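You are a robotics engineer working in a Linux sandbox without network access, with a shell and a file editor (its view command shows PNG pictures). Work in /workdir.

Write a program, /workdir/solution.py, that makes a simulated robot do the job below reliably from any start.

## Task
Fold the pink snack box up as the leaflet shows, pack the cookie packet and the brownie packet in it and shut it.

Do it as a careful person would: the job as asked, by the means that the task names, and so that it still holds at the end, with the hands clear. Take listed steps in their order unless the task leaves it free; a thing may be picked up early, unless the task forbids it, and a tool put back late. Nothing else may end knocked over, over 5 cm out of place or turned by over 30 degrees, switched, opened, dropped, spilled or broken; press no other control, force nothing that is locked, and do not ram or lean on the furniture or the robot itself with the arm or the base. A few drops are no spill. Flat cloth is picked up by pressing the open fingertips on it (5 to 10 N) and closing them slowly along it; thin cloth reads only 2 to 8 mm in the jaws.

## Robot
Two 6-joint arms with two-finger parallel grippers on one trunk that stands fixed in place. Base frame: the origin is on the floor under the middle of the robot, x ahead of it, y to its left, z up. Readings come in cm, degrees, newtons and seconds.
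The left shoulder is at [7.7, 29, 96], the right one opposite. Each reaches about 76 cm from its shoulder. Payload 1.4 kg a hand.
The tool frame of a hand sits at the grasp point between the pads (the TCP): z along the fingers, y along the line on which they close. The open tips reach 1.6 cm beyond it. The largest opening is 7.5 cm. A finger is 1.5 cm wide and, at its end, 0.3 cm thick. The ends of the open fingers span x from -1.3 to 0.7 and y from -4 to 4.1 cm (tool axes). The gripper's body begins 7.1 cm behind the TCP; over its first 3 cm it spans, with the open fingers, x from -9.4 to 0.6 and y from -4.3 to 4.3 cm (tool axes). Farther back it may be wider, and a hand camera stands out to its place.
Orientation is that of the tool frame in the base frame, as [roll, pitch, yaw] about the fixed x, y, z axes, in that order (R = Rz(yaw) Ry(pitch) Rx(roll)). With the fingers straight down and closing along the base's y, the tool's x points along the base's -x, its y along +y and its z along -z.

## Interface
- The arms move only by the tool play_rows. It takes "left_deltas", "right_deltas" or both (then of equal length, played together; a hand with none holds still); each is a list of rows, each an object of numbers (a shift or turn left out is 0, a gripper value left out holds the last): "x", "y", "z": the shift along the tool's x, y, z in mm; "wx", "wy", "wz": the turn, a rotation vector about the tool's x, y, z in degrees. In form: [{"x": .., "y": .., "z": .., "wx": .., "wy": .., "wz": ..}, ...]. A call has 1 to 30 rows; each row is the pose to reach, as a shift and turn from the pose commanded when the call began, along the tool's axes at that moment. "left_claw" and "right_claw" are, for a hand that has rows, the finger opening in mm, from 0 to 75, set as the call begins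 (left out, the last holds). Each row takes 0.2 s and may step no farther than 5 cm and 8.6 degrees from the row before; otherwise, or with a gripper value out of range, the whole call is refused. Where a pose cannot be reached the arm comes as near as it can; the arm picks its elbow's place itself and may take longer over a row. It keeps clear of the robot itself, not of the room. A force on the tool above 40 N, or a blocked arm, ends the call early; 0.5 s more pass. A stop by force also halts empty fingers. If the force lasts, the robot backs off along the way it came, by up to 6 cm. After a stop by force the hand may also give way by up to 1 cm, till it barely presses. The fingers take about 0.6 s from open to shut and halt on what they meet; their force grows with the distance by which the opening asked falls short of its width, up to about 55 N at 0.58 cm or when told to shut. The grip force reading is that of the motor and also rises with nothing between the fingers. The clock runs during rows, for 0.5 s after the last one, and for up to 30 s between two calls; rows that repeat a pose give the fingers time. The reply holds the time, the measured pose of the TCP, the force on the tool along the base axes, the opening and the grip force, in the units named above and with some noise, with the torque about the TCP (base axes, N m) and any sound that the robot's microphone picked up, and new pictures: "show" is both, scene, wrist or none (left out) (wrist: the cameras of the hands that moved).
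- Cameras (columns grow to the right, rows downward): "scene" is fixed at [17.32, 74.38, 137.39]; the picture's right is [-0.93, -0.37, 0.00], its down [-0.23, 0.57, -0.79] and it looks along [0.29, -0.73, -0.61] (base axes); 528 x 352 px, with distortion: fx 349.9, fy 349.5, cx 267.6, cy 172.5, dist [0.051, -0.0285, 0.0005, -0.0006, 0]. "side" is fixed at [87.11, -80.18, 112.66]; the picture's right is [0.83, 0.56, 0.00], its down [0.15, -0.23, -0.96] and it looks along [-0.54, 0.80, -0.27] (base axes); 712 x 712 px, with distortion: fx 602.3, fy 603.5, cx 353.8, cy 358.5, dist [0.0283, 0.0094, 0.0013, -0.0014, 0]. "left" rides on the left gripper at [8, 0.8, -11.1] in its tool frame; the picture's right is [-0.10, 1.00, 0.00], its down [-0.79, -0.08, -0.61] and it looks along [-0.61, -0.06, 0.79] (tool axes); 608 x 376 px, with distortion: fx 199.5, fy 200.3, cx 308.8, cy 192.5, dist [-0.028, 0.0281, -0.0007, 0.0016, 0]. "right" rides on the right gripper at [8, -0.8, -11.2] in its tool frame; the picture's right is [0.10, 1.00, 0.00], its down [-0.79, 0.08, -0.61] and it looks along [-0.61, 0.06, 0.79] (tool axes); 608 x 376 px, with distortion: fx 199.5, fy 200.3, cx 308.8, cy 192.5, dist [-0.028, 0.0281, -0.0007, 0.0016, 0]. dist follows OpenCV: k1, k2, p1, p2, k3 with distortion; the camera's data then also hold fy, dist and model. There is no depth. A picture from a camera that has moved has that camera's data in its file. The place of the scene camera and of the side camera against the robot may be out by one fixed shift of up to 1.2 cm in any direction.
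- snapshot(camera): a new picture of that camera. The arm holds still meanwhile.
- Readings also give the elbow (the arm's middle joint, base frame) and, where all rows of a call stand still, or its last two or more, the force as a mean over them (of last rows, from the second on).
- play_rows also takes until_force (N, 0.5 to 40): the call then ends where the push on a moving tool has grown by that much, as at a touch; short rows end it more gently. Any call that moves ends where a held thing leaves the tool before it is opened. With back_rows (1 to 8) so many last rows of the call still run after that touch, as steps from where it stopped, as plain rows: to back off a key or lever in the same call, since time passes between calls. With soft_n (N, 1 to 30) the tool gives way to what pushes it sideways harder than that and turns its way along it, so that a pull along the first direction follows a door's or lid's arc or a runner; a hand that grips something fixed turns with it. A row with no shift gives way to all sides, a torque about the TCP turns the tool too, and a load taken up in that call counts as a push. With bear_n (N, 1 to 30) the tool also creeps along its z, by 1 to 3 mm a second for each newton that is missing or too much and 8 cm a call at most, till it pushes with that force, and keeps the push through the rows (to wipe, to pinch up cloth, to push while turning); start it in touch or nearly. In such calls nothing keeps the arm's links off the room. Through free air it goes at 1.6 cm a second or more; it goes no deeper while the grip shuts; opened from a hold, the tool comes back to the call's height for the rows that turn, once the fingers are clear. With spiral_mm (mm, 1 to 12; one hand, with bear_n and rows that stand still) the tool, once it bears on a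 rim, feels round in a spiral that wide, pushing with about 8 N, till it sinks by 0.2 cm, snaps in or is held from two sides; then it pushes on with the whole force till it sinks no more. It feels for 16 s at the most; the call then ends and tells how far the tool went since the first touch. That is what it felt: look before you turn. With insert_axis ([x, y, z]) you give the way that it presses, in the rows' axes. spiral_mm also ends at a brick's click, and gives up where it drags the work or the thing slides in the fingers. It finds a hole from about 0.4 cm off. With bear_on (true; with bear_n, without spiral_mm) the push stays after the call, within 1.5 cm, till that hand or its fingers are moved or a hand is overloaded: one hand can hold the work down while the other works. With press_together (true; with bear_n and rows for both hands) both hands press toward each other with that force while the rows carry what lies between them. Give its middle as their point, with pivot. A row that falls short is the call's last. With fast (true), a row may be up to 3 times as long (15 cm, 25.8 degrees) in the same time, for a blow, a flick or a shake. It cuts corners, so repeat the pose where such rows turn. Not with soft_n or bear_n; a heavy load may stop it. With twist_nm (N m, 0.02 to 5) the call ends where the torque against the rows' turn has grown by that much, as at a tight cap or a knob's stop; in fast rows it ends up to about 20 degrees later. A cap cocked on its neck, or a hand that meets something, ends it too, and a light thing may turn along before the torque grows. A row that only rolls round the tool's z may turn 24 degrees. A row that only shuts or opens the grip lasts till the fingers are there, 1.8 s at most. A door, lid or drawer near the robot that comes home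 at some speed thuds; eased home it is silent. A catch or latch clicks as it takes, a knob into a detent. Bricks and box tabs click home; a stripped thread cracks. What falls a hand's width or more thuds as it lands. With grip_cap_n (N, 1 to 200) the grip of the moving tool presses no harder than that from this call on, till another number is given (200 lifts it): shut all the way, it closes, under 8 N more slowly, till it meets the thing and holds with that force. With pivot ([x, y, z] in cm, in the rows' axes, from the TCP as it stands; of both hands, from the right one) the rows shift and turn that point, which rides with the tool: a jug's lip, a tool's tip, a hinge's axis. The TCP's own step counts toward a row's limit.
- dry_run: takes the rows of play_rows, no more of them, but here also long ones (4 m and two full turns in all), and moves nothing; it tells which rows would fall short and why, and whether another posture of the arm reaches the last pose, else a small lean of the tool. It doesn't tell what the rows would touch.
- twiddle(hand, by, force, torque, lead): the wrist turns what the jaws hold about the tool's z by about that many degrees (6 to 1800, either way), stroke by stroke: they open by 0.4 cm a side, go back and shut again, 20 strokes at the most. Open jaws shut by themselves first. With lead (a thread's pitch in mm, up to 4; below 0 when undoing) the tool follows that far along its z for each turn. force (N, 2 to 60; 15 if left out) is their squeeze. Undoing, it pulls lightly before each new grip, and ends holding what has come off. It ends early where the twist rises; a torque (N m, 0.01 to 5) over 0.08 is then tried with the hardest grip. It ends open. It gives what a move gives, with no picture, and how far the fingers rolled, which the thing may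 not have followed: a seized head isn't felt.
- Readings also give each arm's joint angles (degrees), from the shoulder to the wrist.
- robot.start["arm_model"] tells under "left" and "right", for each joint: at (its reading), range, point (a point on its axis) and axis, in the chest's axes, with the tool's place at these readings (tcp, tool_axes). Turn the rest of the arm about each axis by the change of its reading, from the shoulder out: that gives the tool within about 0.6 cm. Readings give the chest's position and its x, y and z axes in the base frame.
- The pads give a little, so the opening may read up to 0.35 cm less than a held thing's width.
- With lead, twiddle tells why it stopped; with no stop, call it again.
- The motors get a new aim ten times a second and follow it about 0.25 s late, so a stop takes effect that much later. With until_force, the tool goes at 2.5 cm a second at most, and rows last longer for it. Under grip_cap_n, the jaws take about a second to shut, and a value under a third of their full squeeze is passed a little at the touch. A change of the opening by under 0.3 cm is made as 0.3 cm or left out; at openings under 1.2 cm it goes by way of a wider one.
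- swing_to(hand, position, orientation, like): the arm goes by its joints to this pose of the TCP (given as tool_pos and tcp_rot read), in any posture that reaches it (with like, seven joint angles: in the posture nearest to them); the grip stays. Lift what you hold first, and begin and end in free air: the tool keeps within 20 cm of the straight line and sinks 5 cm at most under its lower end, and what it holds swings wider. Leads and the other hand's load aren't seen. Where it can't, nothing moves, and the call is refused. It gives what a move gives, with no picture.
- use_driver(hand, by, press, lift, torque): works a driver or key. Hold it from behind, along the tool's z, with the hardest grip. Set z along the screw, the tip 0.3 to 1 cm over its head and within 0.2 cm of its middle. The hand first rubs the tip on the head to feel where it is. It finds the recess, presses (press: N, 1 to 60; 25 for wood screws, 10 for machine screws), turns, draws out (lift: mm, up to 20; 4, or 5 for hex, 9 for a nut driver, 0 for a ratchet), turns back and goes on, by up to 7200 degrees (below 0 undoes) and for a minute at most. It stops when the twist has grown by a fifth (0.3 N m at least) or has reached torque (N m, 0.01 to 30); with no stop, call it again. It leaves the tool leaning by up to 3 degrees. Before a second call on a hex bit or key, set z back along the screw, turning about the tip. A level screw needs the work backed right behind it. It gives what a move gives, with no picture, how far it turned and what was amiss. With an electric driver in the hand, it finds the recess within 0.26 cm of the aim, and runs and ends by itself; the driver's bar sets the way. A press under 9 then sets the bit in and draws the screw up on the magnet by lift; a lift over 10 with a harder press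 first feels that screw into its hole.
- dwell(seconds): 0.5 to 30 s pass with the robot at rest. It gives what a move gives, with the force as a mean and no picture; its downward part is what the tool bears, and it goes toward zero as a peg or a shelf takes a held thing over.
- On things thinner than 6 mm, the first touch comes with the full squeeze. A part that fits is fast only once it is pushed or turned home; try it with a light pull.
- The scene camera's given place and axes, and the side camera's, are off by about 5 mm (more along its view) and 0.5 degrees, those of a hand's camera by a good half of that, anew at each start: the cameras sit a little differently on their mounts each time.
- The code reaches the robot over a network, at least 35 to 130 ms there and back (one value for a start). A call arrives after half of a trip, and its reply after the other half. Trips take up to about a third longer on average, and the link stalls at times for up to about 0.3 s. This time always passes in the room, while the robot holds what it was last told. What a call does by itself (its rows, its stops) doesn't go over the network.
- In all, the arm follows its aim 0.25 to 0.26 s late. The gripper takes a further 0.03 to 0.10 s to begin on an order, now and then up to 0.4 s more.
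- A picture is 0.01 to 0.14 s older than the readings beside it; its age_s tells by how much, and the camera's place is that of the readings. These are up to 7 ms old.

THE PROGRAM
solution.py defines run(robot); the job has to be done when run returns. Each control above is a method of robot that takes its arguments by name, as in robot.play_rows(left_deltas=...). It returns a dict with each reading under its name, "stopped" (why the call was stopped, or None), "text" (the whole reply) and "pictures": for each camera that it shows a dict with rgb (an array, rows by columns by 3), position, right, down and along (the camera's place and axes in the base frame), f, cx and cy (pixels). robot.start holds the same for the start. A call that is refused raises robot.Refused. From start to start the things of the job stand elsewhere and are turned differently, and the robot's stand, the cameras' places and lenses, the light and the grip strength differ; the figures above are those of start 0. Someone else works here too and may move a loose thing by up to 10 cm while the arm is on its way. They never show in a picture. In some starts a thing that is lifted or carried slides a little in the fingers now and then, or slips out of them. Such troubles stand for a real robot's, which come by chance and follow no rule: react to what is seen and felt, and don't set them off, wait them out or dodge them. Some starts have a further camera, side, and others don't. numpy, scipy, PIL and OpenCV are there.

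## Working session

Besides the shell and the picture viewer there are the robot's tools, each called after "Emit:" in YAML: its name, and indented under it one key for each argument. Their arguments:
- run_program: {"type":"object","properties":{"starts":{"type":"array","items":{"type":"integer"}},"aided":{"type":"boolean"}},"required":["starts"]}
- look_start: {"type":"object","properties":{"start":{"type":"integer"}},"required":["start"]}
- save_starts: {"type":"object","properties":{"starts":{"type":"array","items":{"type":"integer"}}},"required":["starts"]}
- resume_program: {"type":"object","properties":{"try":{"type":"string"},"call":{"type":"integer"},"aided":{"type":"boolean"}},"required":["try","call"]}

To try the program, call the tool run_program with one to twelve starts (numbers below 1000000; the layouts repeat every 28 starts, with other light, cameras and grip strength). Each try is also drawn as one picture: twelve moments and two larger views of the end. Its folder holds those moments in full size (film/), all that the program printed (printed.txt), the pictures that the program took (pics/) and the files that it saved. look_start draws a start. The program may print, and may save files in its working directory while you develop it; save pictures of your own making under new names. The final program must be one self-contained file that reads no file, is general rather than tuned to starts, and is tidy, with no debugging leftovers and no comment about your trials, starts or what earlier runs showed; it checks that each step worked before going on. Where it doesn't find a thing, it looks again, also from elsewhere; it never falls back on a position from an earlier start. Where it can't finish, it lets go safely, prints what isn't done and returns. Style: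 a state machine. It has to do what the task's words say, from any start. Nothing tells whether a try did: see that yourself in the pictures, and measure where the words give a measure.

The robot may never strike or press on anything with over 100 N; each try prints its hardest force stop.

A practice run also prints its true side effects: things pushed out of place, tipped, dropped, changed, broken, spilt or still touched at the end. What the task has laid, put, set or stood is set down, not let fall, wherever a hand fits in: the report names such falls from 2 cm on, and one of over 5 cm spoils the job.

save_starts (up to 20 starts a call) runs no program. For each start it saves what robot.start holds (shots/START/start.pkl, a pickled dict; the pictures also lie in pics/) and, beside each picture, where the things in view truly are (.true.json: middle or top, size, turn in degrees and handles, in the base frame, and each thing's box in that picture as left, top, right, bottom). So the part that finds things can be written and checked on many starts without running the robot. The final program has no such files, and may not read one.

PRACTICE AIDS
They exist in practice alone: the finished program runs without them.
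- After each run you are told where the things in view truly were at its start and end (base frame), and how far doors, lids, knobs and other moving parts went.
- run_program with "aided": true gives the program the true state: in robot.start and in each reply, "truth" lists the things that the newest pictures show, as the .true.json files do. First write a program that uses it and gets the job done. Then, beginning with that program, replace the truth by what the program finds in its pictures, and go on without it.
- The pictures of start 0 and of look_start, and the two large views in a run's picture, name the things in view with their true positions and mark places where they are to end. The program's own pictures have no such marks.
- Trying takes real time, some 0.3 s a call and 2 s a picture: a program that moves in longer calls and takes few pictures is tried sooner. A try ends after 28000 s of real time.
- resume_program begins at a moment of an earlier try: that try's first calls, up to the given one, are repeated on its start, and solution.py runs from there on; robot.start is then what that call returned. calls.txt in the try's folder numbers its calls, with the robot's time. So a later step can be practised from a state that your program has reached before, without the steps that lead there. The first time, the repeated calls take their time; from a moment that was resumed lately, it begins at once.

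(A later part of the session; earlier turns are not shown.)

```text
truly, at the end (base frame, cm): pink snack box middle [35.9, 17.3, 76.2], turned -111.0 degrees; cookie packet middle [38.6, -7.7, 77.6], turned -39.0 degrees; pink snack box inside top [36.3, 17.1, 76.3], turned -111.0 degrees; brownie packet middle [45.4, -13.0, 77.6], turned -38.0 degrees; pink snack box left front ear middle [33.1, 29.1, 79.5], turned to 56.0 degrees (shut 90.0, open 0.0); pink snack box left inner wall middle [42.2, 33.5, 76.2], turned to 0.6 degrees (shut 90.0, open 0.0); pink snack box left wall top middle [41.1, 30.8, 76.2], turned to 0.8 degrees (shut 90.0, open 0.0); pink snack box left outer wall middle [40.0, 28.0, 76.2], turned to -0.0 degrees (shut 90.0, open 0.0); pink snack box front wall middle [28.2, 20.3, 77.7], turned to 36.7 degrees (shut 90.0, open 0.0); snack board middle [42.0, -10.3, 76.3], turned -38.0 degrees; pink snack box left back ear middle [48.0, 24.6, 76.2], turned to 0.2 degrees (shut 90.0, open 0.0); pink snack box right inner wall middle [29.6, 1.0, 76.3], turned to 0.2 degrees (shut 90.0, open 0.0); pink snack box back wall middle [44.1, 14.1, 76.2], turned to -0.2 degrees (shut 90.0, open 0.0); gift with a red bow middle [66.0, 45.7, 85.9], turned -89.0 degrees; pink snack box right wall top middle [30.7, 3.8, 76.2], turned to 0.4 degrees (shut 90.0, open 0.0); pink snack box right front ear middle [24.2, 9.8, 77.7], turned to 0.4 degrees (shut 90.0, open 0.0)
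truly, parts that move: pink snack box right outer wall turns from 90 (shut) to 0 (open) degrees: 0 at the start, 0 to 1.9 on the way, 0.5 at the end; pink snack box front wall turns from 90 (shut) to 0 (open) degrees: 0 at the start, -3.4 to 88.3 on the way, 36.7 at the end; pink snack box right front ear turns from 90 (shut) to 0 (open) degrees: -0 at the start, -0 to 0.5 on the way, 0.4 at the end; pink snack box right wall top turns from 90 (shut) to 0 (open) degrees: 0 at the start, 0 to 0.4 on the way, 0.4 at the end; pink snack box back wall turns from 90 (shut) to 0 (open) degrees: -0 at the start, -0.7 to 6.9 on the way, -0.2 at the end; pink snack box right back ear turns from 90 (shut) to 0 (open) degrees: 0 at the start, 0 to 2.8 on the way, 1.2 at the end; pink snack box right inner wall turns from 90 (shut) to 0 (open) degrees: 0 at the start, 0 to 0.2 on the way, 0.2 at the end; pink snack box left outer wall turns from 90 (shut) to 0 (open) degrees: 0 at the start, 0 to 1.4 on the way, -0 at the end

start 191: the program ran to its end; ended at 1099 s after 407 calls; force stops 0; side effects: none; picture: runs/043_start191/film.png
truly, at the start (base frame, cm): pink snack box middle [44.3, 14.2, 76.1], turned -121.0 degrees; cookie packet middle [52.0, -15.0, 77.6], turned -108.0 degrees; pink snack box inside top [44.6, 14.0, 76.3], turned -121.0 degrees; brownie packet middle [49.3, -23.4, 77.6], turned -108.0 degrees; pink snack box right front ear middle [31.1, 9.0, 76.1], turned to -0.0 degrees (shut 90.0, open 0.0); pink snack box front wall middle [36.7, 18.7, 76.1], turned to 0.0 degrees (shut 90.0, open 0.0); pink snack box right outer wall middle [38.4, 4.4, 76.1], turned to 0.0 degrees (shut 90.0, open 0.0); pink snack box right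 wall top middle [36.9, 1.8, 76.1], turned to 0.0 degrees (shut 90.0, open 0.0); pink snack box left front ear middle [42.5, 28.3, 76.1], turned to -0.0 degrees (shut 90.0, open 0.0); pink snack box right inner wall middle [35.4, -0.7, 76.1], turned to 0.0 degrees (shut 90.0, open 0.0); pink snack box left outer wall middle [50.1, 24.1, 76.1], turned to 0.0 degrees (shut 90.0, open 0.0); pink snack box right back ear middle [46.0, 0.2, 76.1], turned to 0.0 degrees (shut 90.0, open 0.0); pink snack box back wall middle [51.8, 9.8, 76.1], turned to -0.0 degrees (shut 90.0, open 0.0); pink snack box left wall top middle [51.6, 26.7, 76.1], turned to 0.0 degrees (shut 90.0, open 0.0); pink snack box left inner wall middle [53.1, 29.2, 76.1], turned to 0.0 degrees (shut 90.0, open 0.0); pink snack box left back ear middle [57.4, 19.5, 76.1], turned to 0.0 degrees (shut 90.0, open 0.0)
truly, at the end (base frame, cm): pink snack box middle [44.8, 6.0, 76.1], turned -79.0 degrees; cookie packet middle [45.6, 2.9, 77.3], turned -85.0 degrees; pink snack box inside top [45.2, 6.1, 76.3], turned -79.0 degrees; brownie packet middle [44.1, 9.2, 77.3], turned -77.0 degrees; snack board middle [50.7, -19.2, 76.3], turned -108.0 degrees; pink snack box right front ear middle [43.1, -3.0, 78.7], turned to 89.5 degrees (shut 90.0, open 0.0); pink snack box right wall top middle [46.4, -2.3, 81.5], turned to 84.3 degrees (shut 90.0, open 0.0); pink snack box right outer wall middle [46.5, -2.6, 78.8], turned to 89.5 degrees (shut 90.0, open 0.0); pink snack box right inner wall middle [46.4, -2.0, 78.9], turned to 94.9 degrees (shut 90.0, open 0.0); pink snack box right lid wing middle [46.2, -1.5, 79.3], turned to 90.2 degrees (shut 90.0, open 0.0); pink snack box right back ear middle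 [49.8, -1.6, 78.6], turned to 89.5 degrees (shut 90.0, open 0.0); pink snack box left wall top middle [43.1, 14.4, 81.5], turned to 86.7 degrees (shut 90.0, open 0.0); pink snack box front wall middle [38.7, 4.8, 78.8], turned to 89.6 degrees (shut 90.0, open 0.0); pink snack box tuck flap middle [39.0, 4.9, 78.7], turned to 88.2 degrees (shut 90.0, open 0.0); pink snack box left front ear middle [39.7, 13.7, 78.7], turned to 89.6 degrees (shut 90.0, open 0.0); pink snack box left outer wall middle [43.0, 14.7, 78.8], turned to 89.5 degrees (shut 90.0, open 0.0)
truly, parts that move: pink snack box right front ear turns from 90 (shut) to 0 (open) degrees: -0 at the start, -0 to 162.9 on the way, 89.5 at the end; pink snack box front wall turns from 90 (shut) to 0 (open) degrees: 0 at the start, -3.4 to 89.8 on the way, 89.6 at the end; pink snack box right outer wall turns from 90 (shut) to 0 (open) degrees: 0 at the start, 0 to 90.6 on the way, 89.5 at the end; pink snack box right wall top turns from 90 (shut) to 0 (open) degrees: 0 at the start, 0 to 98.3 on the way, 84.3 at the end; pink snack box left front ear turns from 90 (shut) to 0 (open) degrees: -0 at the start, -0 to 162.9 on the way, 89.6 at the end; pink snack box right inner wall turns from 90 (shut) to 0 (open) degrees: 0 at the start, 0 to 111.1 on the way, 94.9 at the end; pink snack box left outer wall turns from 90 (shut) to 0 (open) degrees: 0 at the start, -0.1 to 90.6 on the way, 89.5 at the end; pink snack box right back ear turns from 90 (shut) to 0 (open) degrees: 0 at the start, -52.3 to 159.9 on the way, 89.5 at the end

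start 194: the program ran to its end; ended at 1028 s after 374 calls; force stops 0; side effects: none; picture: runs/043_start194/film.png
truly, at the start (base frame, cm): pink snack box middle [46.4, 28.1, 76.1], turned -104.0 degrees; cookie packet middle [41.0, -8.9, 77.6], turned 25.0 degrees; pink snack box inside top [46.8, 28.0, 76.3], turned -104.0 degrees; brownie packet middle [49.0, -5.1, 77.6], turned 25.0 degrees; pink snack box left front ear middle [40.6, 41.0, 76.1], turned to -0.0 degrees (shut 90.0, open 0.0); pink snack box front wall middle [37.9, 30.1, 76.1], turned to 0.0 degrees (shut 90.0, open 0.0); pink snack box left inner wall middle [50.5, 45.0, 76.1], turned to 0.0 degrees (shut 90.0, open 0.0); pink snack box left wall top middle [49.8, 42.2, 76.1], turned to 0.0 degrees (shut 90.0, open 0.0); pink snack box left outer wall middle [49.1, 39.3, 76.1], turned to 0.0 degrees (shut 90.0, open 0.0); pink snack box right front ear middle [35.4, 19.2, 76.1], turned to -0.0 degrees (shut 90.0, open 0.0); snack board middle [45.0, -7.0, 76.3], turned 25.0 degrees; pink snack box left back ear middle [57.5, 36.9, 76.1], turned to 0.0 degrees (shut 90.0, open 0.0)
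truly, at the end (base frame, cm): pink snack box middle [39.1, 14.2, 76.1], turned -80.0 degrees; cookie packet middle [40.3, 10.7, 77.3], turned -74.0 degrees; pink snack box inside top [39.5, 14.2, 76.3], turned -80.0 degrees; brownie packet middle [39.3, 17.1, 77.3], turned -78.0 degrees; pink snack box left wall top middle [37.6, 22.6, 81.5], turned to 85.7 degrees (shut 90.0, open 0.0); pink snack box left outer wall middle [37.6, 22.9, 78.8], turned to 89.5 degrees (shut 90.0, open 0.0); pink snack box left front ear middle [34.3, 22.0, 78.7], turned to 89.5 degrees (shut 90.0, open 0.0); pink snack box left inner wall middle [37.7, 22.2, 78.9], turned to 93.5 degrees (shut 90.0, open 0.0); pink snack box left lid wing middle [37.8, 21.3, 79.3], turned to 103.3 degrees (shut 90.0, open 0.0); pink snack box left back ear middle [41.0, 23.1, 78.6], turned to 89.5 degrees (shut 90.0, open 0.0); snack board middle [45.0, -7.0, 76.3], turned 25.0 degrees; pink snack box lid middle [39.2, 14.2, 81.2], turned to 91.5 degrees (shut 90.0, open 0.0); pink snack box front wall middle [33.0, 13.1, 78.8], turned to 89.8 degrees (shut 90.0, open 0.0); pink snack box tuck flap middle [33.3, 13.2, 78.7], turned to 88.0 degrees (shut 90.0, open 0.0); pink snack box back wall middle [45.1, 15.2, 78.8], turned to 90.7 degrees (shut 90.0, open 0.0); pink snack box right wall top middle [40.5, 5.8, 81.5], turned to 85.7 degrees (shut 90.0, open 0.0)
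truly, parts that move: pink snack box left front ear turns from 90 (shut) to 0 (open) degrees: -0 at the start, -0 to 161.8 on the way, 89.5 at the end; pink snack box front wall turns from 90 (shut) to 0 (open) degrees: 0 at the start, -3.4 to 91.5 on the way, 89.8 at the end; pink snack box left inner wall turns from 90 (shut) to 0 (open) degrees: 0 at the start, 0 to 110.6 on the way, 93.5 at the end; pink snack box left wall top turns from 90 (shut) to 0 (open) degrees: 0 at the start, -0.7 to 98.9 on the way, 85.7 at the end; pink snack box left outer wall turns from 90 (shut) to 0 (open) degrees: 0 at the start, -0.1 to 90.6 on the way, 89.5 at the end; pink snack box right front ear turns from 90 (shut) to 0 (open) degrees: -0 at the start, -0 to 164.7 on the way, 89.5 at the end; pink snack box left back ear turns from 90 (shut) to 0 (open) degrees: 0 at the start, -54.8 to 160.2 on the way, 89.5 at the end; pink snack box right outer wall turns from 90 (shut) to 0 (open) degrees: 0 at the start, 0 to 90.5 on the way, 89.5 at the end

start 195: the program ran to its end; ended at 1035 s after 380 calls; force stops 0; side effects: none; picture: runs/043_start195/film.png
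truly, at the start (base frame, cm): pink snack box middle [51.6, 2.1, 76.1], turned 29.0 degrees; cookie packet middle [52.8, -20.5, 77.6], turned -50.0 degrees; pink snack box inside top [51.4, 2.5, 76.3], turned 29.0 degrees; brownie packet middle [58.4, -27.3, 77.6], turned -50.0 degrees; pink snack box tuck flap middle [39.3, 24.7, 76.1], turned to -0.0 degrees (shut 90.0, open 0.0); pink snack box lid middle [43.3, 17.4, 76.1], turned to 0.0 degrees (shut 90.0, open 0.0); pink snack box left lid wing middle [34.7, 13.0, 76.1], turned to 0.0 degrees (shut 90.0, open 0.0); pink snack box right lid wing middle [51.6, 22.2, 76.1], turned to 0.0 degrees (shut 90.0, open 0.0); pink snack box back wall middle [47.4, 9.8, 76.1], turned to -0.0 degrees (shut 90.0, open 0.0); pink snack box left back ear middle [37.6, 4.3, 76.1], turned to 0.0 degrees (shut 90.0, open 0.0)
truly, at the end (base frame, cm): pink snack box middle [40.1, -1.8, 76.1], turned -91.0 degrees; cookie packet middle [40.8, -5.6, 77.3], turned -91.0 degrees; pink snack box inside top [40.5, -1.8, 76.3], turned -91.0 degrees; brownie packet middle [41.0, 1.2, 77.3], turned -88.0 degrees; pink snack box right wall top middle [40.0, -10.4, 81.5], turned to 84.6 degrees (shut 90.0, open 0.0); pink snack box right front ear middle [36.6, -10.3, 78.7], turned to 89.5 degrees (shut 90.0, open 0.0); pink snack box right outer wall middle [40.0, -10.7, 78.8], turned to 89.5 degrees (shut 90.0, open 0.0); pink snack box right inner wall middle [40.0, -10.0, 78.9], turned to 94.6 degrees (shut 90.0, open 0.0); pink snack box right lid wing middle [40.0, -9.2, 79.3], turned to 98.8 degrees (shut 90.0, open 0.0); pink snack box right back ear middle [43.4, -10.4, 78.6], turned to 89.5 degrees (shut 90.0, open 0.0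); pink snack box lid middle [40.2, -1.8, 81.2], turned to 91.5 degrees (shut 90.0, open 0.0); pink snack box front wall middle [34.0, -1.8, 78.8], turned to 89.7 degrees (shut 90.0, open 0.0); pink snack box tuck flap middle [34.3, -1.8, 78.7], turned to 88.0 degrees (shut 90.0, open 0.0); snack board middle [55.6, -23.9, 76.3], turned -50.0 degrees; pink snack box back wall middle [46.3, -1.9, 78.8], turned to 90.7 degrees (shut 90.0, open 0.0); pink snack box left lid wing middle [40.2, 5.4, 79.3], turned to 103.3 degrees (shut 90.0, open 0.0)
truly, parts that move: pink snack box tuck flap turns from 90 (shut) to 0 (open) degrees: -0 at the start, -1.4 to 114.5 on the way, 88 at the end; pink snack box lid turns from 90 (shut) to 0 (open) degrees: 0 at the start, -4 to 91.5 on the way, 91.5 at the end; pink snack box left lid wing turns from 90 (shut) to 0 (open) degrees: 0 at the start, -1.4 to 172 on the way, 103.3 at the end; pink snack box right lid wing turns from 90 (shut) to 0 (open) degrees: 0 at the start, 0 to 172 on the way, 98.8 at the end; pink snack box back wall turns from 90 (shut) to 0 (open) degrees: -0 at the start, -1.2 to 154.5 on the way, 90.7 at the end; pink snack box left back ear turns from 90 (shut) to 0 (open) degrees: 0 at the start, -53.4 to 156.9 on the way, 89.5 at the end; pink snack box right back ear turns from 90 (shut) to 0 (open) degrees: 0 at the start, -51.1 to 159.4 on the way, 89.5 at the end; pink snack box front wall turns from 90 (shut) to 0 (open) degrees: 0 at the start, -5.3 to 89.7 on the way, 89.7 at the end
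```

```bash
cd /workdir; cut -c1-165 runs/043_start176/out.txt | head -90
```

```text
== 0 t0 c2 -> find_blank co=46.7,-12.0,77.6,-6 br=55.5,-13.0,77.6,-6 box=48.5,16.5,-88
0 look  s 0.95 n98 d -0.2,0.5,-0.4  
== 0 t0 c3 -> calibrate co=46.7,-12.0,77.6,-6 br=55.5,-13.0,77.6,-6 box=48.5,16.5,-88
5 look  r 0.93 n145 d 0.1,0.4,-0.3  
7 look  r 1.00 n116 d 0.2,0.4,-0.2  
9 look  r 0.85 n92 d 0.3,0.1,-0.1  
12 look  l 0.97 n170 d -0.7,0.9,0.0  
14 look  l 0.98 n120 d -0.8,0.9,0.1  
16 look  l 0.99 n164 d -0.9,0.8,0.3  
== 17 t36 c6 -> map_table co=46.7,-12.0,77.6,-6 br=55.5,-13.0,77.6,-6 box=48.5,16.5,-88
18 spot cookie r 0.57 [-29.8  45.7   0. ] 54
18 spot brownie r 0.41 [-1.2  1.2  0. ] -6
edge 34.0
== 19 t43 c12 -> lift_ear co=46.7,-12.0,77.6,-6 br=55.5,-13.0,77.6,-6 box=48.5,16.5,-88
plan_ear ('ear_fL', 'left') 0.12 [ 0.12  0.   -0.99] holder [ 5.67 -7.59  0.4 ] [ 0.2   0.04 -0.98]
21 look  l 0.98 n143 d -1.1,0.7,0.4  
26 press r 5.7,-8.5,0.0 F -0,0,-10 w 0.0 
28 look  l 0.97 n116 d -1.1,0.7,0.4  
31 touch 0.07 l -14.6,-8.2,-0.1 F -0,0,-5 w 4.98 
32 push l -14.4,-8.2,0.0 F 4,-0,-1 w 5.01 
33 lift l -12.0,-8.2,4.7 F 2,0,-3 w 4.98 efL=50
34 off l -14.6,-8.5,0.4 F -0,-0,1 w 4.98 efL=22
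36 stand l -7.1,-8.5,4.1 F 0,0,0 w 4.98 efL=108
39 look  l 0.93 n127 d -1.2,0.8,0.5  
== 40 t87 c19 -> place_blank efL=58 co=46.7,-12.0,77.6,-6 br=55.5,-13.0,77.6,-6 box=48.5,16.5,-88
way [ 47.  17. -87.] -> [  54.    1. -104.] 66.2 26.6
crowded [2.1 2.9 3.8 3.4 3.5 3.1 2.9 2.9 2.7]
place ear_fL left [0.77 0.64 0.  ] 85 True 9 9 0.16
43 look  l 0.89 n149 d -1.1,0.8,1.0  
45 round l -10.7,-8.8,3.8 F -1,-1,1 w 2.58 
46 shut l -10.7,-8.7,3.9 F -1,-1,1 w 0.22 box=48.5,16.6,-88
47 look  l 0.92 n163 d -1.1,0.5,1.0  
48 carried l -8.8,-8.7,4.8 F -0,-0,-0 w 0.22 efL=84 box=48.7,16.6,-88
50 carried l -9.4,-8.9,4.7 F 1,1,-0 w 0.22 efL=86 co=45.6,-24.7,77.6,-10 br=54.3,-26.2,77.6,-9 box=55.2,1.4,-103
51 look  l 0.90 n169 d -0.8,0.1,0.2  
== 52 t116 c26 -> prop_lid efL=86 co=45.6,-24.7,77.6,-10 br=54.3,-26.2,77.6,-9 box=55.2,1.4,-103
 plan prop_lid r cost 150.7 worst 11/30 44.4 strain 0.1 ball 65 gap -3.4 other [  2  87  44 -23 138 101]
route right lack 0.4
54 carried l -8.9,-9.2,4.5 F 0,-0,0 w 0.22 F=-3 B=-2 lid=-2 br=54.2,-26.2,77.6,-9 box=54.4,1.5,-104,t17,z79.9
55 under r 8.8,18.9,-4.6 F -1,-1,-1 w 6.97 box=54.3,1.5,-104,t17,z79.8
56 carried l -8.9,-8.9,4.8 F 0,1,-1 w 0.22 F=0 B=0 lid=-1 wR=1 efL=88 box=54.6,1.3,-104,t10,z78.5
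57 carried l -10.7,-9.2,4.1 F -0,0,-0 w 0.22 efL=63 box=54.3,1.0,-104,t10,z78.5
61 look  l 0.97 n127 d -0.7,0.2,1.3  tip 8/10
== 62 t149 c39 -> raise_front lid=-1 wR=1 efL=58 oL=2 co=45.6,-24.7,77.6,-10 br=54.2,-26.2,77.6,-9 box=54.4,1.1,-105,t10,z78.5
64 press l -3.0,-9.4,-1.0 F -1,-1,-11 w 0.0 F=10 B=5 lid=2 wR=5 oL=1 box=54.6,1.0,-104,t10,z77.3
 plan raise_front r cost 94.8 worst 0/12 42.7 strain 0.0 ball 64 gap -3.3 other [  2  83  53 -28 137 107]
66 tipped 88 r 10.7,-3.2,21.9 F -1,-0,0 w 7.0 F=87 B=7 lid=5 wR=4 box=49.1,2.4,-103,t87,z82.3
72 look  l 0.95 n119 d -0.6,0.4,0.7  tip 13/14
== 73 t196 c53 -> raise_back F=34 wR=2 efL=58 oL=1 co=45.6,-24.7,77.6,-10 br=54.2,-26.2,77.6,-9 box=55.3,0.7,-101,t14,z77.8
77 STOP stopped in row 9 (left hand): the arm was blocked; the commanded pose is now the measured one
77 press l -4.3,-0.6,-1.0 F 1,-2,3 w 0.0 B=18 lid=7 wR=14 ebL=1 oL=2 box=55.7,0.6,-101,t2,z76.5
78 look  l 0.84 n157 d -0.5,0.7,0.8 wR=5/14 
 plan raise_back r cost 171.9 worst 0/16 65.2 strain 19.8 ball 65 gap -3.4 other [  2 103  14  -8 140 105]
80 forked r 9.0,1.5,10.3 F 0,-2,1 w 7.0 F=35 B=67 wR=6 efL=57 oL=0 co=45.6,-24.8,77.6,-10 br=54.2,-26.3,77.6,-9 box=52.4,3.0,-129,t2,z76.4
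86 look  l 0.19 n130 d 2.3,-1.2,28.8 B=62/31 wR=0/4 
Setback in raise_back: the box is not as it should be
== 87 t265 c102 -> take_stock F=35 B=31 lid=1 wR=4 efL=57 ebL=1 tL=1 co=45.6,-24.8,77.6,-10 br=54.2,-26.3,77.6,-9 box=52.9,2.5,-129
94 look  s 0.92 n12 d 2.4,-1.2,28.8 B=62/30 wR=0/4 
95 look  s 0.65 n26 d -1.0,0.8,-0.2 B=83/30 wR=0/4 
97 look  r 0.85 n145 d -0.7,0.9,0.6  
100 look  l 0.97 n151 d -0.4,0.4,0.8 wR=4 
stock {'front': 34, 'back': 31, 'ear_fL': 58}
== 101 t368 c197 -> place_blank F=35 B=30 lid=1 wR=4 efL=57 co=45.6,-24.8,77.6,-10 br=54.2,-26.3,77.6,-9 box=52.8,2.5,-129
way [  52.    3. -128.] -> [  54.    5. -108.] 38.1 20.6
crowded [2.1 2.  1.9 2.  1.9 1.6]
place ear_fL left [0.77 0.64 0.  ] 85 True 6 6 97.38
== 101 t368 c198 -> lift_ear F=35 B=30 lid=1 wR=4 efL=57 co=45.6,-24.8,77.6,-10 br=54.2,-26.3,77.6,-9 box=52.8,2.5,-129
plan_ear ('ear_fR', 'right') 1.34 [-0.12  0.   -0.99] holder [-5.48 -7.57  0.4 ] [ 0.1  -0.18 -0.98]
103 look  r 0.90 n150 d -0.6,0.7,1.1  
106 press l -5.4,-8.3,-0.1 F 0,0,-9 w 0.0 F=26 B=29 oL=2 box=52.2,3.0,-129,t26,z78.9
108 look  r 0.66 n97 d -1.0,1.1,1.7 F=16/26 B=128/29 lid=-8 oR=8/0 wR=4 efL=62/57 oL=72/2 
112 touch -0.14 r 14.5,-8.3,0.1 F -1,-1,-5 w 4.98 oL=3
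113 push r 14.0,-8.2,0.2 F -3,0,-1 w 5.01 
114 lift r 12.2,-8.2,4.5 F -2,-0,-1 w 5.01 efR=49 oR=1
115 off r 14.8,-8.2,0.8 F -0,-0,0 w 4.98 efR=21
117   >> right hand out of reach, approached as far as the arm can: row 15 (row 15: the arm would meet the other arm; short by 0.3 cm and 1.0 degrees)
117 stand r 7.4,-8.0,4.5 F 0,0,0 w 5.01 efR=103
120 look  r 0.69 n122 d -0.7,0.8,0.6 B=129/23 lid=-11 ebR=4/0 wR=26 efL=62/57 oL=72/0 
== 121 t452 c274 -> place_blank F=34 B=23 efR=51 efL=57 ebL=1 tL=1 co=45.6,-24.8,77.6,-10 br=54.2,-26.3,77.6,-9 box=52.7,2.7,-128
way [  52.    3. -127.] -> [  54.   -2. -116.] 37.0 11.7
place ear_fR right [-0.77  0.64  0.  ] 65 False 3 3 1.92
route left lack 0.28
125 look  r 0.88 n132 d -0.4,0.6,0.1 lid=-13/-2 ebR=-6/0 oR=-2/0 wR=26/4 efL=63/57 
127 round r 11.3,-6.5,4.4 F 0,-0,0 w 2.58 lid=-2
128 shut r 11.1,-6.5,4.5 F 0,-0,0 w 0.22 box=52.7,2.7,-129
129 look  r 0.85 n135 d -0.4,0.7,0.9 lid=-13/-2 ebR=-6/0 wR=26/4 efL=62/57 
130 carried r 10.4,-6.2,4.9 F -1,1,-1 w 0.2 F=35 efR=66 box=52.4,2.7,-128
131   >> heard: thud, thud, thud, thud
131 carried r 10.2,-6.2,4.8 F 1,-0,1 w 0.2 efR=65 co=44.2,-28.7,1.2,25,t179 br=60.1,-34.8,1.5,-39,t172 box=54.1,-2.3,-115
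132 look  r 0.87 n147 d -0.3,0.8,0.8 lid=-13/-2 ebR=-6/0 wR=26/4 efL=62/57 
```

```bash
cd /workdir && cut -c1-165 runs/043_start190/out.txt | head -60
```

```text
== 0 t0 c2 -> find_blank co=38.5,-7.6,77.6,-38 br=45.4,-13.0,77.6,-38 box=32.9,28.9,-86
0 look  s 0.93 n76 d 0.9,-0.9,-0.3  
== 0 t0 c3 -> calibrate co=38.5,-7.6,77.6,-38 br=45.4,-13.0,77.6,-38 box=32.9,28.9,-86
5 look  r 0.87 n117 d 1.0,-0.6,-0.3  
7 look  r 1.00 n116 d 1.2,-0.5,-0.3  
9 look  r 0.92 n90 d 1.1,-0.4,-0.3  
12 look  l 0.89 n169 d -0.1,0.1,0.2  
14 look  l 0.99 n158 d -0.2,0.2,0.3  
16 look  l 0.99 n151 d -0.4,0.3,0.2  
== 17 t35 c7 -> map_table co=38.5,-7.6,77.6,-38 br=45.4,-13.0,77.6,-38 box=32.9,28.9,-86
18 spot cookie r 0.44 [-0.9 -0.1  0.1] 2
18 spot brownie r 0.40 [-0.5  0.3  0.1] 2
edge 21.0
== 19 t42 c12 -> lift_ear co=38.5,-7.6,77.6,-38 br=45.4,-13.0,77.6,-38 box=32.9,28.9,-86
plan_ear ('ear_fL', 'left') 2.29 [ 0.11 -0.5  -0.86] holder [ 4.87 -4.3   0.55] [-0.11  0.36 -0.93]
21 look  l 0.92 n102 d -0.8,0.7,-0.0  
24 press r 6.9,-3.9,-0.3 F -1,0,-13 w 0.0 
26 look  l 0.99 n98 d -0.9,0.8,-0.1  
31 touch -0.06 l -14.9,-8.1,0.1 F -1,-3,-6 w 4.95 
32 push l -13.9,-8.0,0.2 F 3,-1,-2 w 4.98 
33 lift l -12.2,-8.0,4.3 F 2,-0,-1 w 4.98 efL=45
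34 off l -14.7,-8.2,0.8 F -0,-0,-0 w 4.95 efL=19
36 stand l -7.1,-8.5,4.3 F 1,0,-0 w 4.98 efL=105
39 look  l 0.94 n85 d -1.0,0.8,0.0  
== 40 t88 c20 -> place_blank efL=56 co=38.5,-7.6,77.6,-38 br=45.4,-13.0,77.6,-38 box=32.9,28.9,-86
way [ 32.  30. -86.] -> [  36.   18. -112.] 59.3 6.4
place ear_fL left [ 0.87 -0.5   0.  ] 85 True 7 7 0.67
43 look  l 0.89 n90 d -1.0,0.9,0.1  
45 round l -10.9,-9.1,3.7 F -0,1,1 w 2.57 
46 shut l -10.7,-9.1,3.8 F -1,1,1 w 0.2 box=32.9,29.0,-86
47 look  l 0.85 n81 d -1.0,0.7,0.3  
48 carried l -8.8,-9.2,4.6 F -0,0,0 w 0.2 efL=84 box=32.9,29.1,-85
49 carried l -8.8,-8.8,4.7 F -0,-1,-2 w 0.2 ebR=1 oR=1 box=37.4,17.4,-111,t1,z76.3
50 look  l 0.96 n128 d -0.8,0.6,-0.1  
== 51 t114 c30 -> prop_lid ebR=1 oR=1 efL=84 co=38.5,-7.6,77.6,-38 br=45.4,-13.0,77.6,-38 box=37.4,17.4,-111,t1,z76.3
53 carried l -8.7,-9.3,4.3 F -0,-0,-0 w 0.2 F=-3 efL=85 box=36.6,17.5,-111,t18,z79.9
54 under r 8.4,18.7,-4.4 F -0,-0,-0 w 7.03 efL=84
55 carried l -8.8,-9.2,4.8 F 0,0,-1 w 0.2 F=0 wR=1 efL=86 box=36.9,17.7,-111,t10,z78.8
56 carried l -10.7,-9.1,4.3 F 0,-1,-1 w 0.2 efL=60 box=36.9,17.5,-112,t10,z78.9
60 look  l 0.77 n186 d -0.7,0.4,0.6  tip 8/10
== 61 t136 c34 -> raise_front ebR=1 wR=2 efL=56 oL=1 co=38.5,-7.6,77.6,-38 br=45.4,-13.0,77.6,-38 box=37.0,17.6,-113,t10,z78.5
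63 press l -0.2,-8.9,-0.6 F 1,2,-18 w 0.0 F=10 B=5 lid=2 oR=0 wR=5 box=37.2,17.5,-112,t10,z77.3
64 tipped 88 r 10.7,-2.9,22.4 F -1,-2,-0 w 7.03 F=88 B=7 lid=4 oR=1 wR=3 box=31.7,19.7,-112,t88,z82.3
69 look  l 0.73 n128 d -0.3,0.4,-0.5 F=-26/36 tip 6/7
Setback in raise_front: the front wall has not risen
== 70 t170 c45 -> take_stock F=36 lid=1 ebR=1 oR=1 wR=2 efL=56 oL=1 co=38.5,-7.6,77.6,-38 br=45.4,-13.0,77.6,-38 box=37.5,17.4,-111,t7,z77.1
76 look  s 0.86 n39 d -0.4,1.4,-0.4 oL=-3/1 
78 look  r 0.62 n153 d -0.6,0.1,1.3 F=32/36 B=4/0 efR=6/0 oR=12/1 efL=64/56 ebL=-9 oL=-5/1 
81 look  l 0.60 n149 d -0.2,0.7,-0.3 F=32/36 B=4/0 efR=6/0 ebR=24/2 oR=24/1 ebL=-9/0 oL=-2/1 
stock {'front': 32, 'ear_fR': 6, 'ear_bR': 24, 'outerR': 24, 'ear_fL': 55, 'ear_bL': -9}
== 82 t284 c204 -> place_blank F=36 ebR=2 oR=1 wR=1 efL=56 oL=1 co=38.5,-7.6,77.6,-38 br=45.4,-13.0,77.6,-38 box=38.5,9.9,-115,t5,z77.5
way [  38.   11. -115.] -> [  36.   18. -108.] 30.5 5.5
place ear_fL left [0.9  0.44 0.  ] 85 True 4 4 0.19
84 look  l 0.71 n149 d -0.5,0.7,0.0 B=4/0 efR=17/0 ebR=24 oR=15/1 efL=52/56 ebL=-7/0 oL=-2/1 
86 round l -11.2,-6.3,4.6 F 0,-0,-1 w 2.61 
87 shut l -11.1,-6.3,4.6 F 0,-0,-0 w 0.2 F=39 B=-1 lid=0 oR=2 efL=55 tL=1 co=38.6,-7.6,77.6,-39 box=38.5,10.1,-114,t5,z77.5
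88 look  l 0.70 n146 d -1.0,0.5,0.6 B=6/-1 efR=12/0 ebR=22 oR=14/2 efL=49/55 ebL=-7/0 
89 carried l -8.9,-5.1,5.7 F 0,-0,-1 w 0.2 F=42 ebR=3 oR=1 efL=92 iL=1 co=38.6,-7.7,77.6,-39 box=38.4,10.4,-114,t5,z77.4
90 carried l -8.7,-5.2,5.8 F -0,-0,-1 w 0.2 F=40 B=0 efL=83 box=35.6,17.0,-115,t2,z76.6
91 look  l 0.95 n162 d -0.7,0.4,0.5 ebL=-7/0 oL=8/1 
```

```bash
cd /workdir && cut -c1-165 runs/043_start190/out.txt | sed -n '61,200p' | grep -v "^[0-9]* look" | cut -c1-130 | head -50; echo ==== 173; cut -c1-150 runs/043_start173/out.txt | head -75
```

```text
== 92 t329 c237 -> prop_lid F=40 oR=1 efL=83 oL=1 tL=1 iL=1 co=38.6,-7.7,77.6,-39 br=45.4,-13.0,77.6,-38 box=35.7,17.0,-115,t2,z76
94 carried l -8.9,-5.5,6.1 F -0,-0,-1 w 0.2 F=24 ebR=1 box=35.2,17.0,-114,t5,z77.0
95 under r 8.7,18.2,-4.4 F -0,-0,-0 w 7.03 tuck=1
96 carried l -8.8,-5.5,6.1 F -0,1,-0 w 0.2 F=30 ebR=2 efL=82 box=35.0,17.1,-115,t2,z76.6
97 carried l -10.8,-5.9,5.7 F -0,0,-0 w 0.2 ebR=1 efL=56 box=35.0,17.0,-116,t3,z76.7
Setback in prop_lid: the lid does not rest on the finger
== 102 t353 c245 -> take_stock F=36 tuck=1 ebR=1 wR=1 efL=56 tL=1 iL=1 co=38.6,-7.7,77.6,-39 br=45.4,-13.0,77.6,-38 box=34.9,17.0,
stock {'front': 36, 'ear_fL': 56}
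== 112 t397 c270 -> place_blank F=36 ebR=1 efL=56 tL=1 iL=1 co=38.6,-7.7,77.6,-39 br=45.4,-13.0,77.6,-38 box=34.9,17.0,-116
way [  35.   17. -116.] -> [  36.   18. -112.] 12.2 5.6
place ear_fL left [0.77 0.64 0.  ] 85 True 1 1 0.16
117 round l -11.0,-6.3,4.6 F 0,0,-0 w 2.51 
118 shut l -10.9,-6.2,4.7 F 0,0,-0 w 0.2 box=34.9,17.0,-115
120 carried l -8.9,-5.6,5.5 F 0,-0,-1 w 0.2 efL=85 box=34.9,17.1,-115
121 carried l -8.7,-5.9,5.4 F -0,0,0 w 0.2 efL=84 box=36.1,17.4,-113
== 123 t414 c275 -> prop_lid F=36 ebR=1 oR=1 efL=84 tL=1 iL=1 co=38.6,-7.7,77.6,-39 br=45.4,-13.0,77.6,-38 box=36.2,17.4,-113
125 carried l -9.0,-5.9,5.6 F 0,0,-2 w 0.2 F=24 efL=85 box=36.1,17.4,-113,t9,z77.1
126 under r 8.5,18.4,-3.3 F -1,-0,0 w 7.03 box=36.2,17.4,-112,t8,z77.1
127 carried l -8.9,-5.8,5.5 F 0,1,-0 w 0.2 F=26 box=36.0,17.7,-112
128 carried l -10.7,-6.4,5.1 F 0,0,-0 w 0.2 F=27 efL=58 box=35.6,17.4,-113,t1,z76.3
Setback in prop_lid: the lid does not rest on the finger
== 133 t436 c280 -> take_stock F=36 tuck=1 ebR=1 wR=1 efL=56 tL=1 iL=1 co=38.6,-7.7,77.6,-39 br=45.4,-13.0,77.6,-38 box=35.6,17.4,
stock {'front': 36, 'ear_fL': 56}
== 143 t492 c318 -> place_blank F=36 efL=56 tL=1 iL=1 co=38.6,-7.7,77.6,-39 br=45.4,-13.0,77.6,-38 box=35.6,17.4,-113
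way [  35.   18. -113.] -> [  36.   18. -112.] 9.0 5.5
place ear_fL left [0.77 0.64 0.  ] 85 True 1 1 0.16
147 round l -11.0,-6.3,4.7 F 0,0,-1 w 2.51 
148 shut l -10.9,-6.3,4.8 F 0,0,-1 w 0.2 oR=0
150 carried l -8.9,-5.7,5.6 F 0,0,-1 w 0.2 efL=86 box=35.5,17.6,-113
151 carried l -8.8,-5.9,5.7 F -0,0,-1 w 0.2 oR=1 efL=85 box=36.3,17.5,-113,t1,z76.3
== 153 t510 c325 -> prop_lid F=36 ebR=1 oR=1 efL=85 tL=1 iL=1 co=38.6,-7.7,77.6,-39 br=45.4,-13.0,77.6,-38 box=36.3,17.5,-113,t1,z
155 carried l -8.9,-5.9,5.7 F 0,-0,-1 w 0.2 F=24 efL=86 box=36.2,17.5,-112,t9,z77.1
156 under r 8.6,18.3,-3.5 F -1,0,0 w 7.03 box=36.2,17.5,-112,t8,z77.0
157 carried l -8.8,-5.9,5.8 F 0,1,-2 w 0.2 F=26 efL=85 box=36.0,17.8,-112,t1,z76.3
158 carried l -10.6,-6.4,5.4 F -0,0,-0 w 0.2 F=27 efL=59 box=35.7,17.4,-113,t1,z76.3
Setback in prop_lid: the lid does not rest on the finger
== 163 t532 c329 -> take_stock F=36 tuck=1 ebR=1 wR=1 efL=56 tL=1 iL=1 co=38.6,-7.7,77.6,-39 br=45.4,-13.0,77.6,-38 box=35.7,17.4,
stock {'front': 36, 'ear_fL': 56}
== 173 t590 c368 -> place_blank F=36 efL=56 tL=1 iL=1 co=38.6,-7.7,77.6,-39 br=45.4,-13.0,77.6,-38 box=35.7,17.4,-113
way [  35.   18. -113.] -> [  36.   18. -112.] 8.8 5.5
place ear_fL left [0.77 0.64 0.  ] 85 True 1 1 0.16
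178 round l -11.0,-6.2,4.6 F 0,0,-0 w 2.51 
179 shut l -10.9,-6.2,4.6 F -0,-0,-0 w 0.2 efL=55 box=35.6,17.4,-113
181 carried l -9.0,-5.6,5.5 F 0,0,-1 w 0.2 efL=85 box=35.5,17.8,-113
182 carried l -9.0,-5.9,5.4 F 0,0,1 w 0.2 F=37 box=36.2,17.7,-113
== 184 t608 c375 -> prop_lid F=37 ebR=1 oR=1 efL=85 tL=1 iL=1 co=38.6,-7.7,77.6,-39 br=45.4,-13.0,77.6,-38 box=36.2,17.7,-113
== 184 t608 c375 -> give_up F=37 ebR=1 oR=1 efL=85 tL=1 iL=1 co=38.6,-7.7,77.6,-39 br=45.4,-13.0,77.6,-38 box=36.2,17.7,-113
Not done: the walls are not folded up and locked; the cookie packet is not in the box; the brownie packet is not in the box; the l
== 188 t614 c375 -> None F=37 efL=56 tL=1 iL=1 co=38.6,-7.7,77.6,-39 br=45.4,-13.0,77.6,-38 box=35.9,17.3,-111
==== 173
== 0 t0 c1 -> find_blank co=50.5,-5.0,77.6,-96 br=49.5,-13.7,77.6,-96 box=54.2,29.5,158
0 look  s 0.82 n85 d -0.7,1.5,0.4  
== 0 t0 c3 -> calibrate co=50.5,-5.0,77.6,-96 br=49.5,-13.7,77.6,-96 box=54.2,29.5,158
5 look  r 0.91 n147 d 0.5,1.3,0.6  
7 look  r 0.95 n113 d 0.7,1.4,0.7  
9 look  r 0.96 n119 d 0.6,1.5,0.6  
12 look  l 0.95 n104 d -0.4,2.0,1.0  
14 look  l 0.99 n157 d -0.4,2.0,1.0  
16 look  l 0.99 n148 d -0.5,2.0,1.1  
== 17 t34 c6 -> map_table co=50.5,-5.0,77.6,-96 br=49.5,-13.7,77.6,-96 box=54.2,29.5,158
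18 spot cookie r 0.51 [-0.2  2.2  0.3] 0
18 spot brownie r 0.43 [-0.1  2.4  0.3] 0
edge 31.0
== 19 t42 c12 -> lift_ear co=50.5,-5.0,77.6,-96 br=49.5,-13.7,77.6,-96 box=54.2,29.5,158
plan_ear ('ear_fR', 'left') 241.14 [-0.12  0.   -0.99] holder [-2.19 -0.86  0.8 ] [ 0.42  0.52 -0.74]
== 19 t42 c13 -> shove_blank co=50.5,-5.0,77.6,-96 br=49.5,-13.7,77.6,-96 box=54.2,29.5,158
way [ 54.  31. 159.] -> [ 43.  21. 248.] 377.9 10.3
shove left ((-3+28j), 290, 10) [[ 0.09  0.02 -1.  ]
 [46.78  2.49 77.89]] [ 53.74  31.48 159.13] [ 55.68  38.38 146.31] 9.383418074651182
25 shoved l 3.6,21.5,0.1 F 0,-2,-3 w 0.0 box=56.1,36.7,151
28 look  l 0.94 n108 d -0.6,1.9,1.3  
plan_ear ('ear_fL', 'left') 2482.97 [ 0.11 -0.5  -0.86] holder [ 5.46 -0.89  0.8 ] [ 0.35  0.57 -0.74]
== 29 t65 c20 -> shove_blank co=50.5,-5.0,77.6,-96 br=49.5,-13.7,77.6,-96 box=56.1,36.8,151
way [ 55.  39. 152.] -> [ 43.  21. 248.] 438.5 10.7
shove left ((6.5-11.5j), 70, 15) [[ 0.3  -0.08 -0.95]
 [56.34 52.65 78.02]] [ 55.45  38.7  152.26] [ 49.01  33.17 181.58] 7.435863993831547
34 shoved l 14.7,1.1,-0.1 F -0,1,-4 w 0.0 box=51.8,29.4,173
37 look  l 0.90 n149 d -0.2,1.8,1.4  
plan_ear ('ear_fL', 'left') 2146.75 [ 0.11 -0.5  -0.86] holder [ 5.55 -0.98  0.78] [ 0.36  0.56 -0.74]
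== 38 t89 c28 -> shove_blank co=50.5,-5.0,77.6,-96 br=49.5,-13.7,77.6,-96 box=51.8,29.4,173
way [ 52.  31. 174.] -> [ 43.  21. 248.] 300.0 9.9
shove left ((-3+28j), 250, 10) [[ 0.3   0.07 -0.95]
 [51.03  1.87 78.04]] [ 51.55  31.19 174.45] [ 51.45  35.61 191.52] 7.850517461999957
44 shoved l -9.1,23.2,0.2 F -3,-2,-5 w 0.0 box=53.4,33.0,-177
47 look  l 0.93 n138 d -0.8,1.8,1.1  
plan_ear ('ear_fL', 'left') 2894.95 [ 0.11 -0.5  -0.86] holder [ 5.43 -0.97  0.78] [ 0.36  0.57 -0.74]
== 48 t118 c37 -> shove_blank co=50.5,-5.0,77.6,-96 br=49.5,-13.7,77.6,-96 box=53.4,33.1,-176
way [ 53.  35. 185.] -> [ 43.  21. 248.] 266.8 9.9
shove left ((12.1+19j), 160, 5) [[ 0.04 -0.08 -1.  ]
 [40.59 15.18 77.98]] [ 52.58  34.94 185.12] [ 53.42  34.49 195.41] 7.842535530777984
52 shoved l 12.6,19.0,0.0 F -6,3,-5 w 0.0 
55 look  l 0.99 n161 d -0.4,1.9,1.2  
plan_ear ('ear_fL', 'left') 3272.83 [ 0.11 -0.34 -0.93] holder [ 5.39 -0.97  0.78] [ 0.36  0.56 -0.74]
== 56 t139 c46 -> shove_blank co=50.5,-5.0,77.6,-96 br=49.5,-13.7,77.6,-96 box=53.8,33.0,-173
way [ 53.  35. 188.] -> [ 43.  21. 248.] 259.2 9.9
shove left ((6.5-11.5j), 70, 15) [[ 0.08 -0.04 -1.  ]
 [45.92 47.03 77.98]] [ 53.4   34.92 188.17] [ 51.42  26.67 217.49] 7.240548260555597
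61 shoved l 13.9,-0.3,-0.0 F 1,3,-2 w 0.0 box=53.9,25.4,-154
64 look  l 0.97 n148 d -0.2,1.6,1.7  
plan_ear ('ear_fL', 'left') 865.38 [ 0.11  0.5  -0.86] holder [ 5.28 -0.35  0.46] [ 0.41  0.53 -0.74]
== 65 t163 c54 -> shove_blank co=50.5,-5.0,77.6,-96 br=49.5,-13.7,77.6,-96 box=53.9,25.4,-154
way [ 54.  27. 208.] -> [ 43.  21. 248.] 185.0 9.3
shove left ((18-5.8j), 70, 10) [[ 0.04 -0.08 -1.  ]
 [34.95 25.38 77.96]] [ 53.7   27.04 207.7 ] [ 53.19  23.32 227.4 ] 9.809325787292627
70 shoved l 21.3,1.6,-0.0 F 0,3,-4 w 0.0 co=50.6,-5.2,77.6,-97 br=49.5,-14.0,77.6,-97 box=53.9,21.8,-140
73 look  l 0.98 n153 d 0.0,1.8,1.6  
plan_ear ('ear_fL', 'left') 16.8 [ 0.11  0.34 -0.93] holder [ 5.29 -8.39  0.46] [ 0.38  0.55 -0.74]
== 74 t188 c65 -> shove_blank co=50.6,-5.2,77.6,-97 br=49.5,-14.0,77.6,-97 box=53.7,21.2,-138
way [ 54.  23. 224.] -> [ 43.  21. 248.] 155.8 8.9
shove left ((18-5.8j), 70, 5) [[ 0.03 -0.08 -1.  ]
 [36.08 16.19 77.98]] [ 53.75  22.97 223.57] [ 53.85  21.09 233.42] 11.932397368226246
79 shoved l 19.4,-3.4,-0.0 F 1,3,-4 w 0.0 box=54.1,19.3,-134
82 look  l 0.99 n141 d 0.1,1.8,1.4  
plan_ear ('ear_fL', 'left') 9.85 [ 0.11  0.34 -0.93] holder [ 5.24 -8.27  0.42] [ 0.31  0.43 -0.85]
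== 83 t211 c75 -> shove_blank co=50.6,-5.2,77.6,-97 br=49.5,-14.0,77.6,-97 box=54.0,19.0,-133
way [ 54.  21. 228.] -> [ 43.  21. 248.] 151.6 8.8
shove left ((-6.5-11.5j), 90, 5) [[ 0.07 -0.05 -1.  ]
 [48.64 34.34 78.  ]] [ 54.07  20.79 228.37] [ 57.05  18.72 220.51] 13.655832559161587
87 shoved l -8.0,-8.9,-0.1 F -0,4,-4 w 0.0 co=50.5,-5.4,77.6,-97 br=49.4,-14.1,77.6,-98 box=56.2,17.3,-138
90 look  l 0.98 n147 d 0.1,2.0,1.4  
plan_ear ('ear_fL', 'left') 23.6 [ 0.11  0.5  -0.86] holder [ 5.24 -3.77  0.42] [ 0.36  0.39 -0.85]
== 91 t233 c85 -> shove_blank co=50.5,-5.4,77.6,-97 br=49.4,-14.1,77.6,-98 box=56.5,17.2,-139
way [ 57.  19. 222.] -> [ 43.  21. 248.] 161.4 9.0
shove left ((19.9+0j), 200, 5) [[ 0.07 -0.05 -1.  ]
 [41.25  4.04 77.99]] [ 56.57  19.18 222.4 ] [ 58.45  21.66 213.22] 16.78516555608179
```

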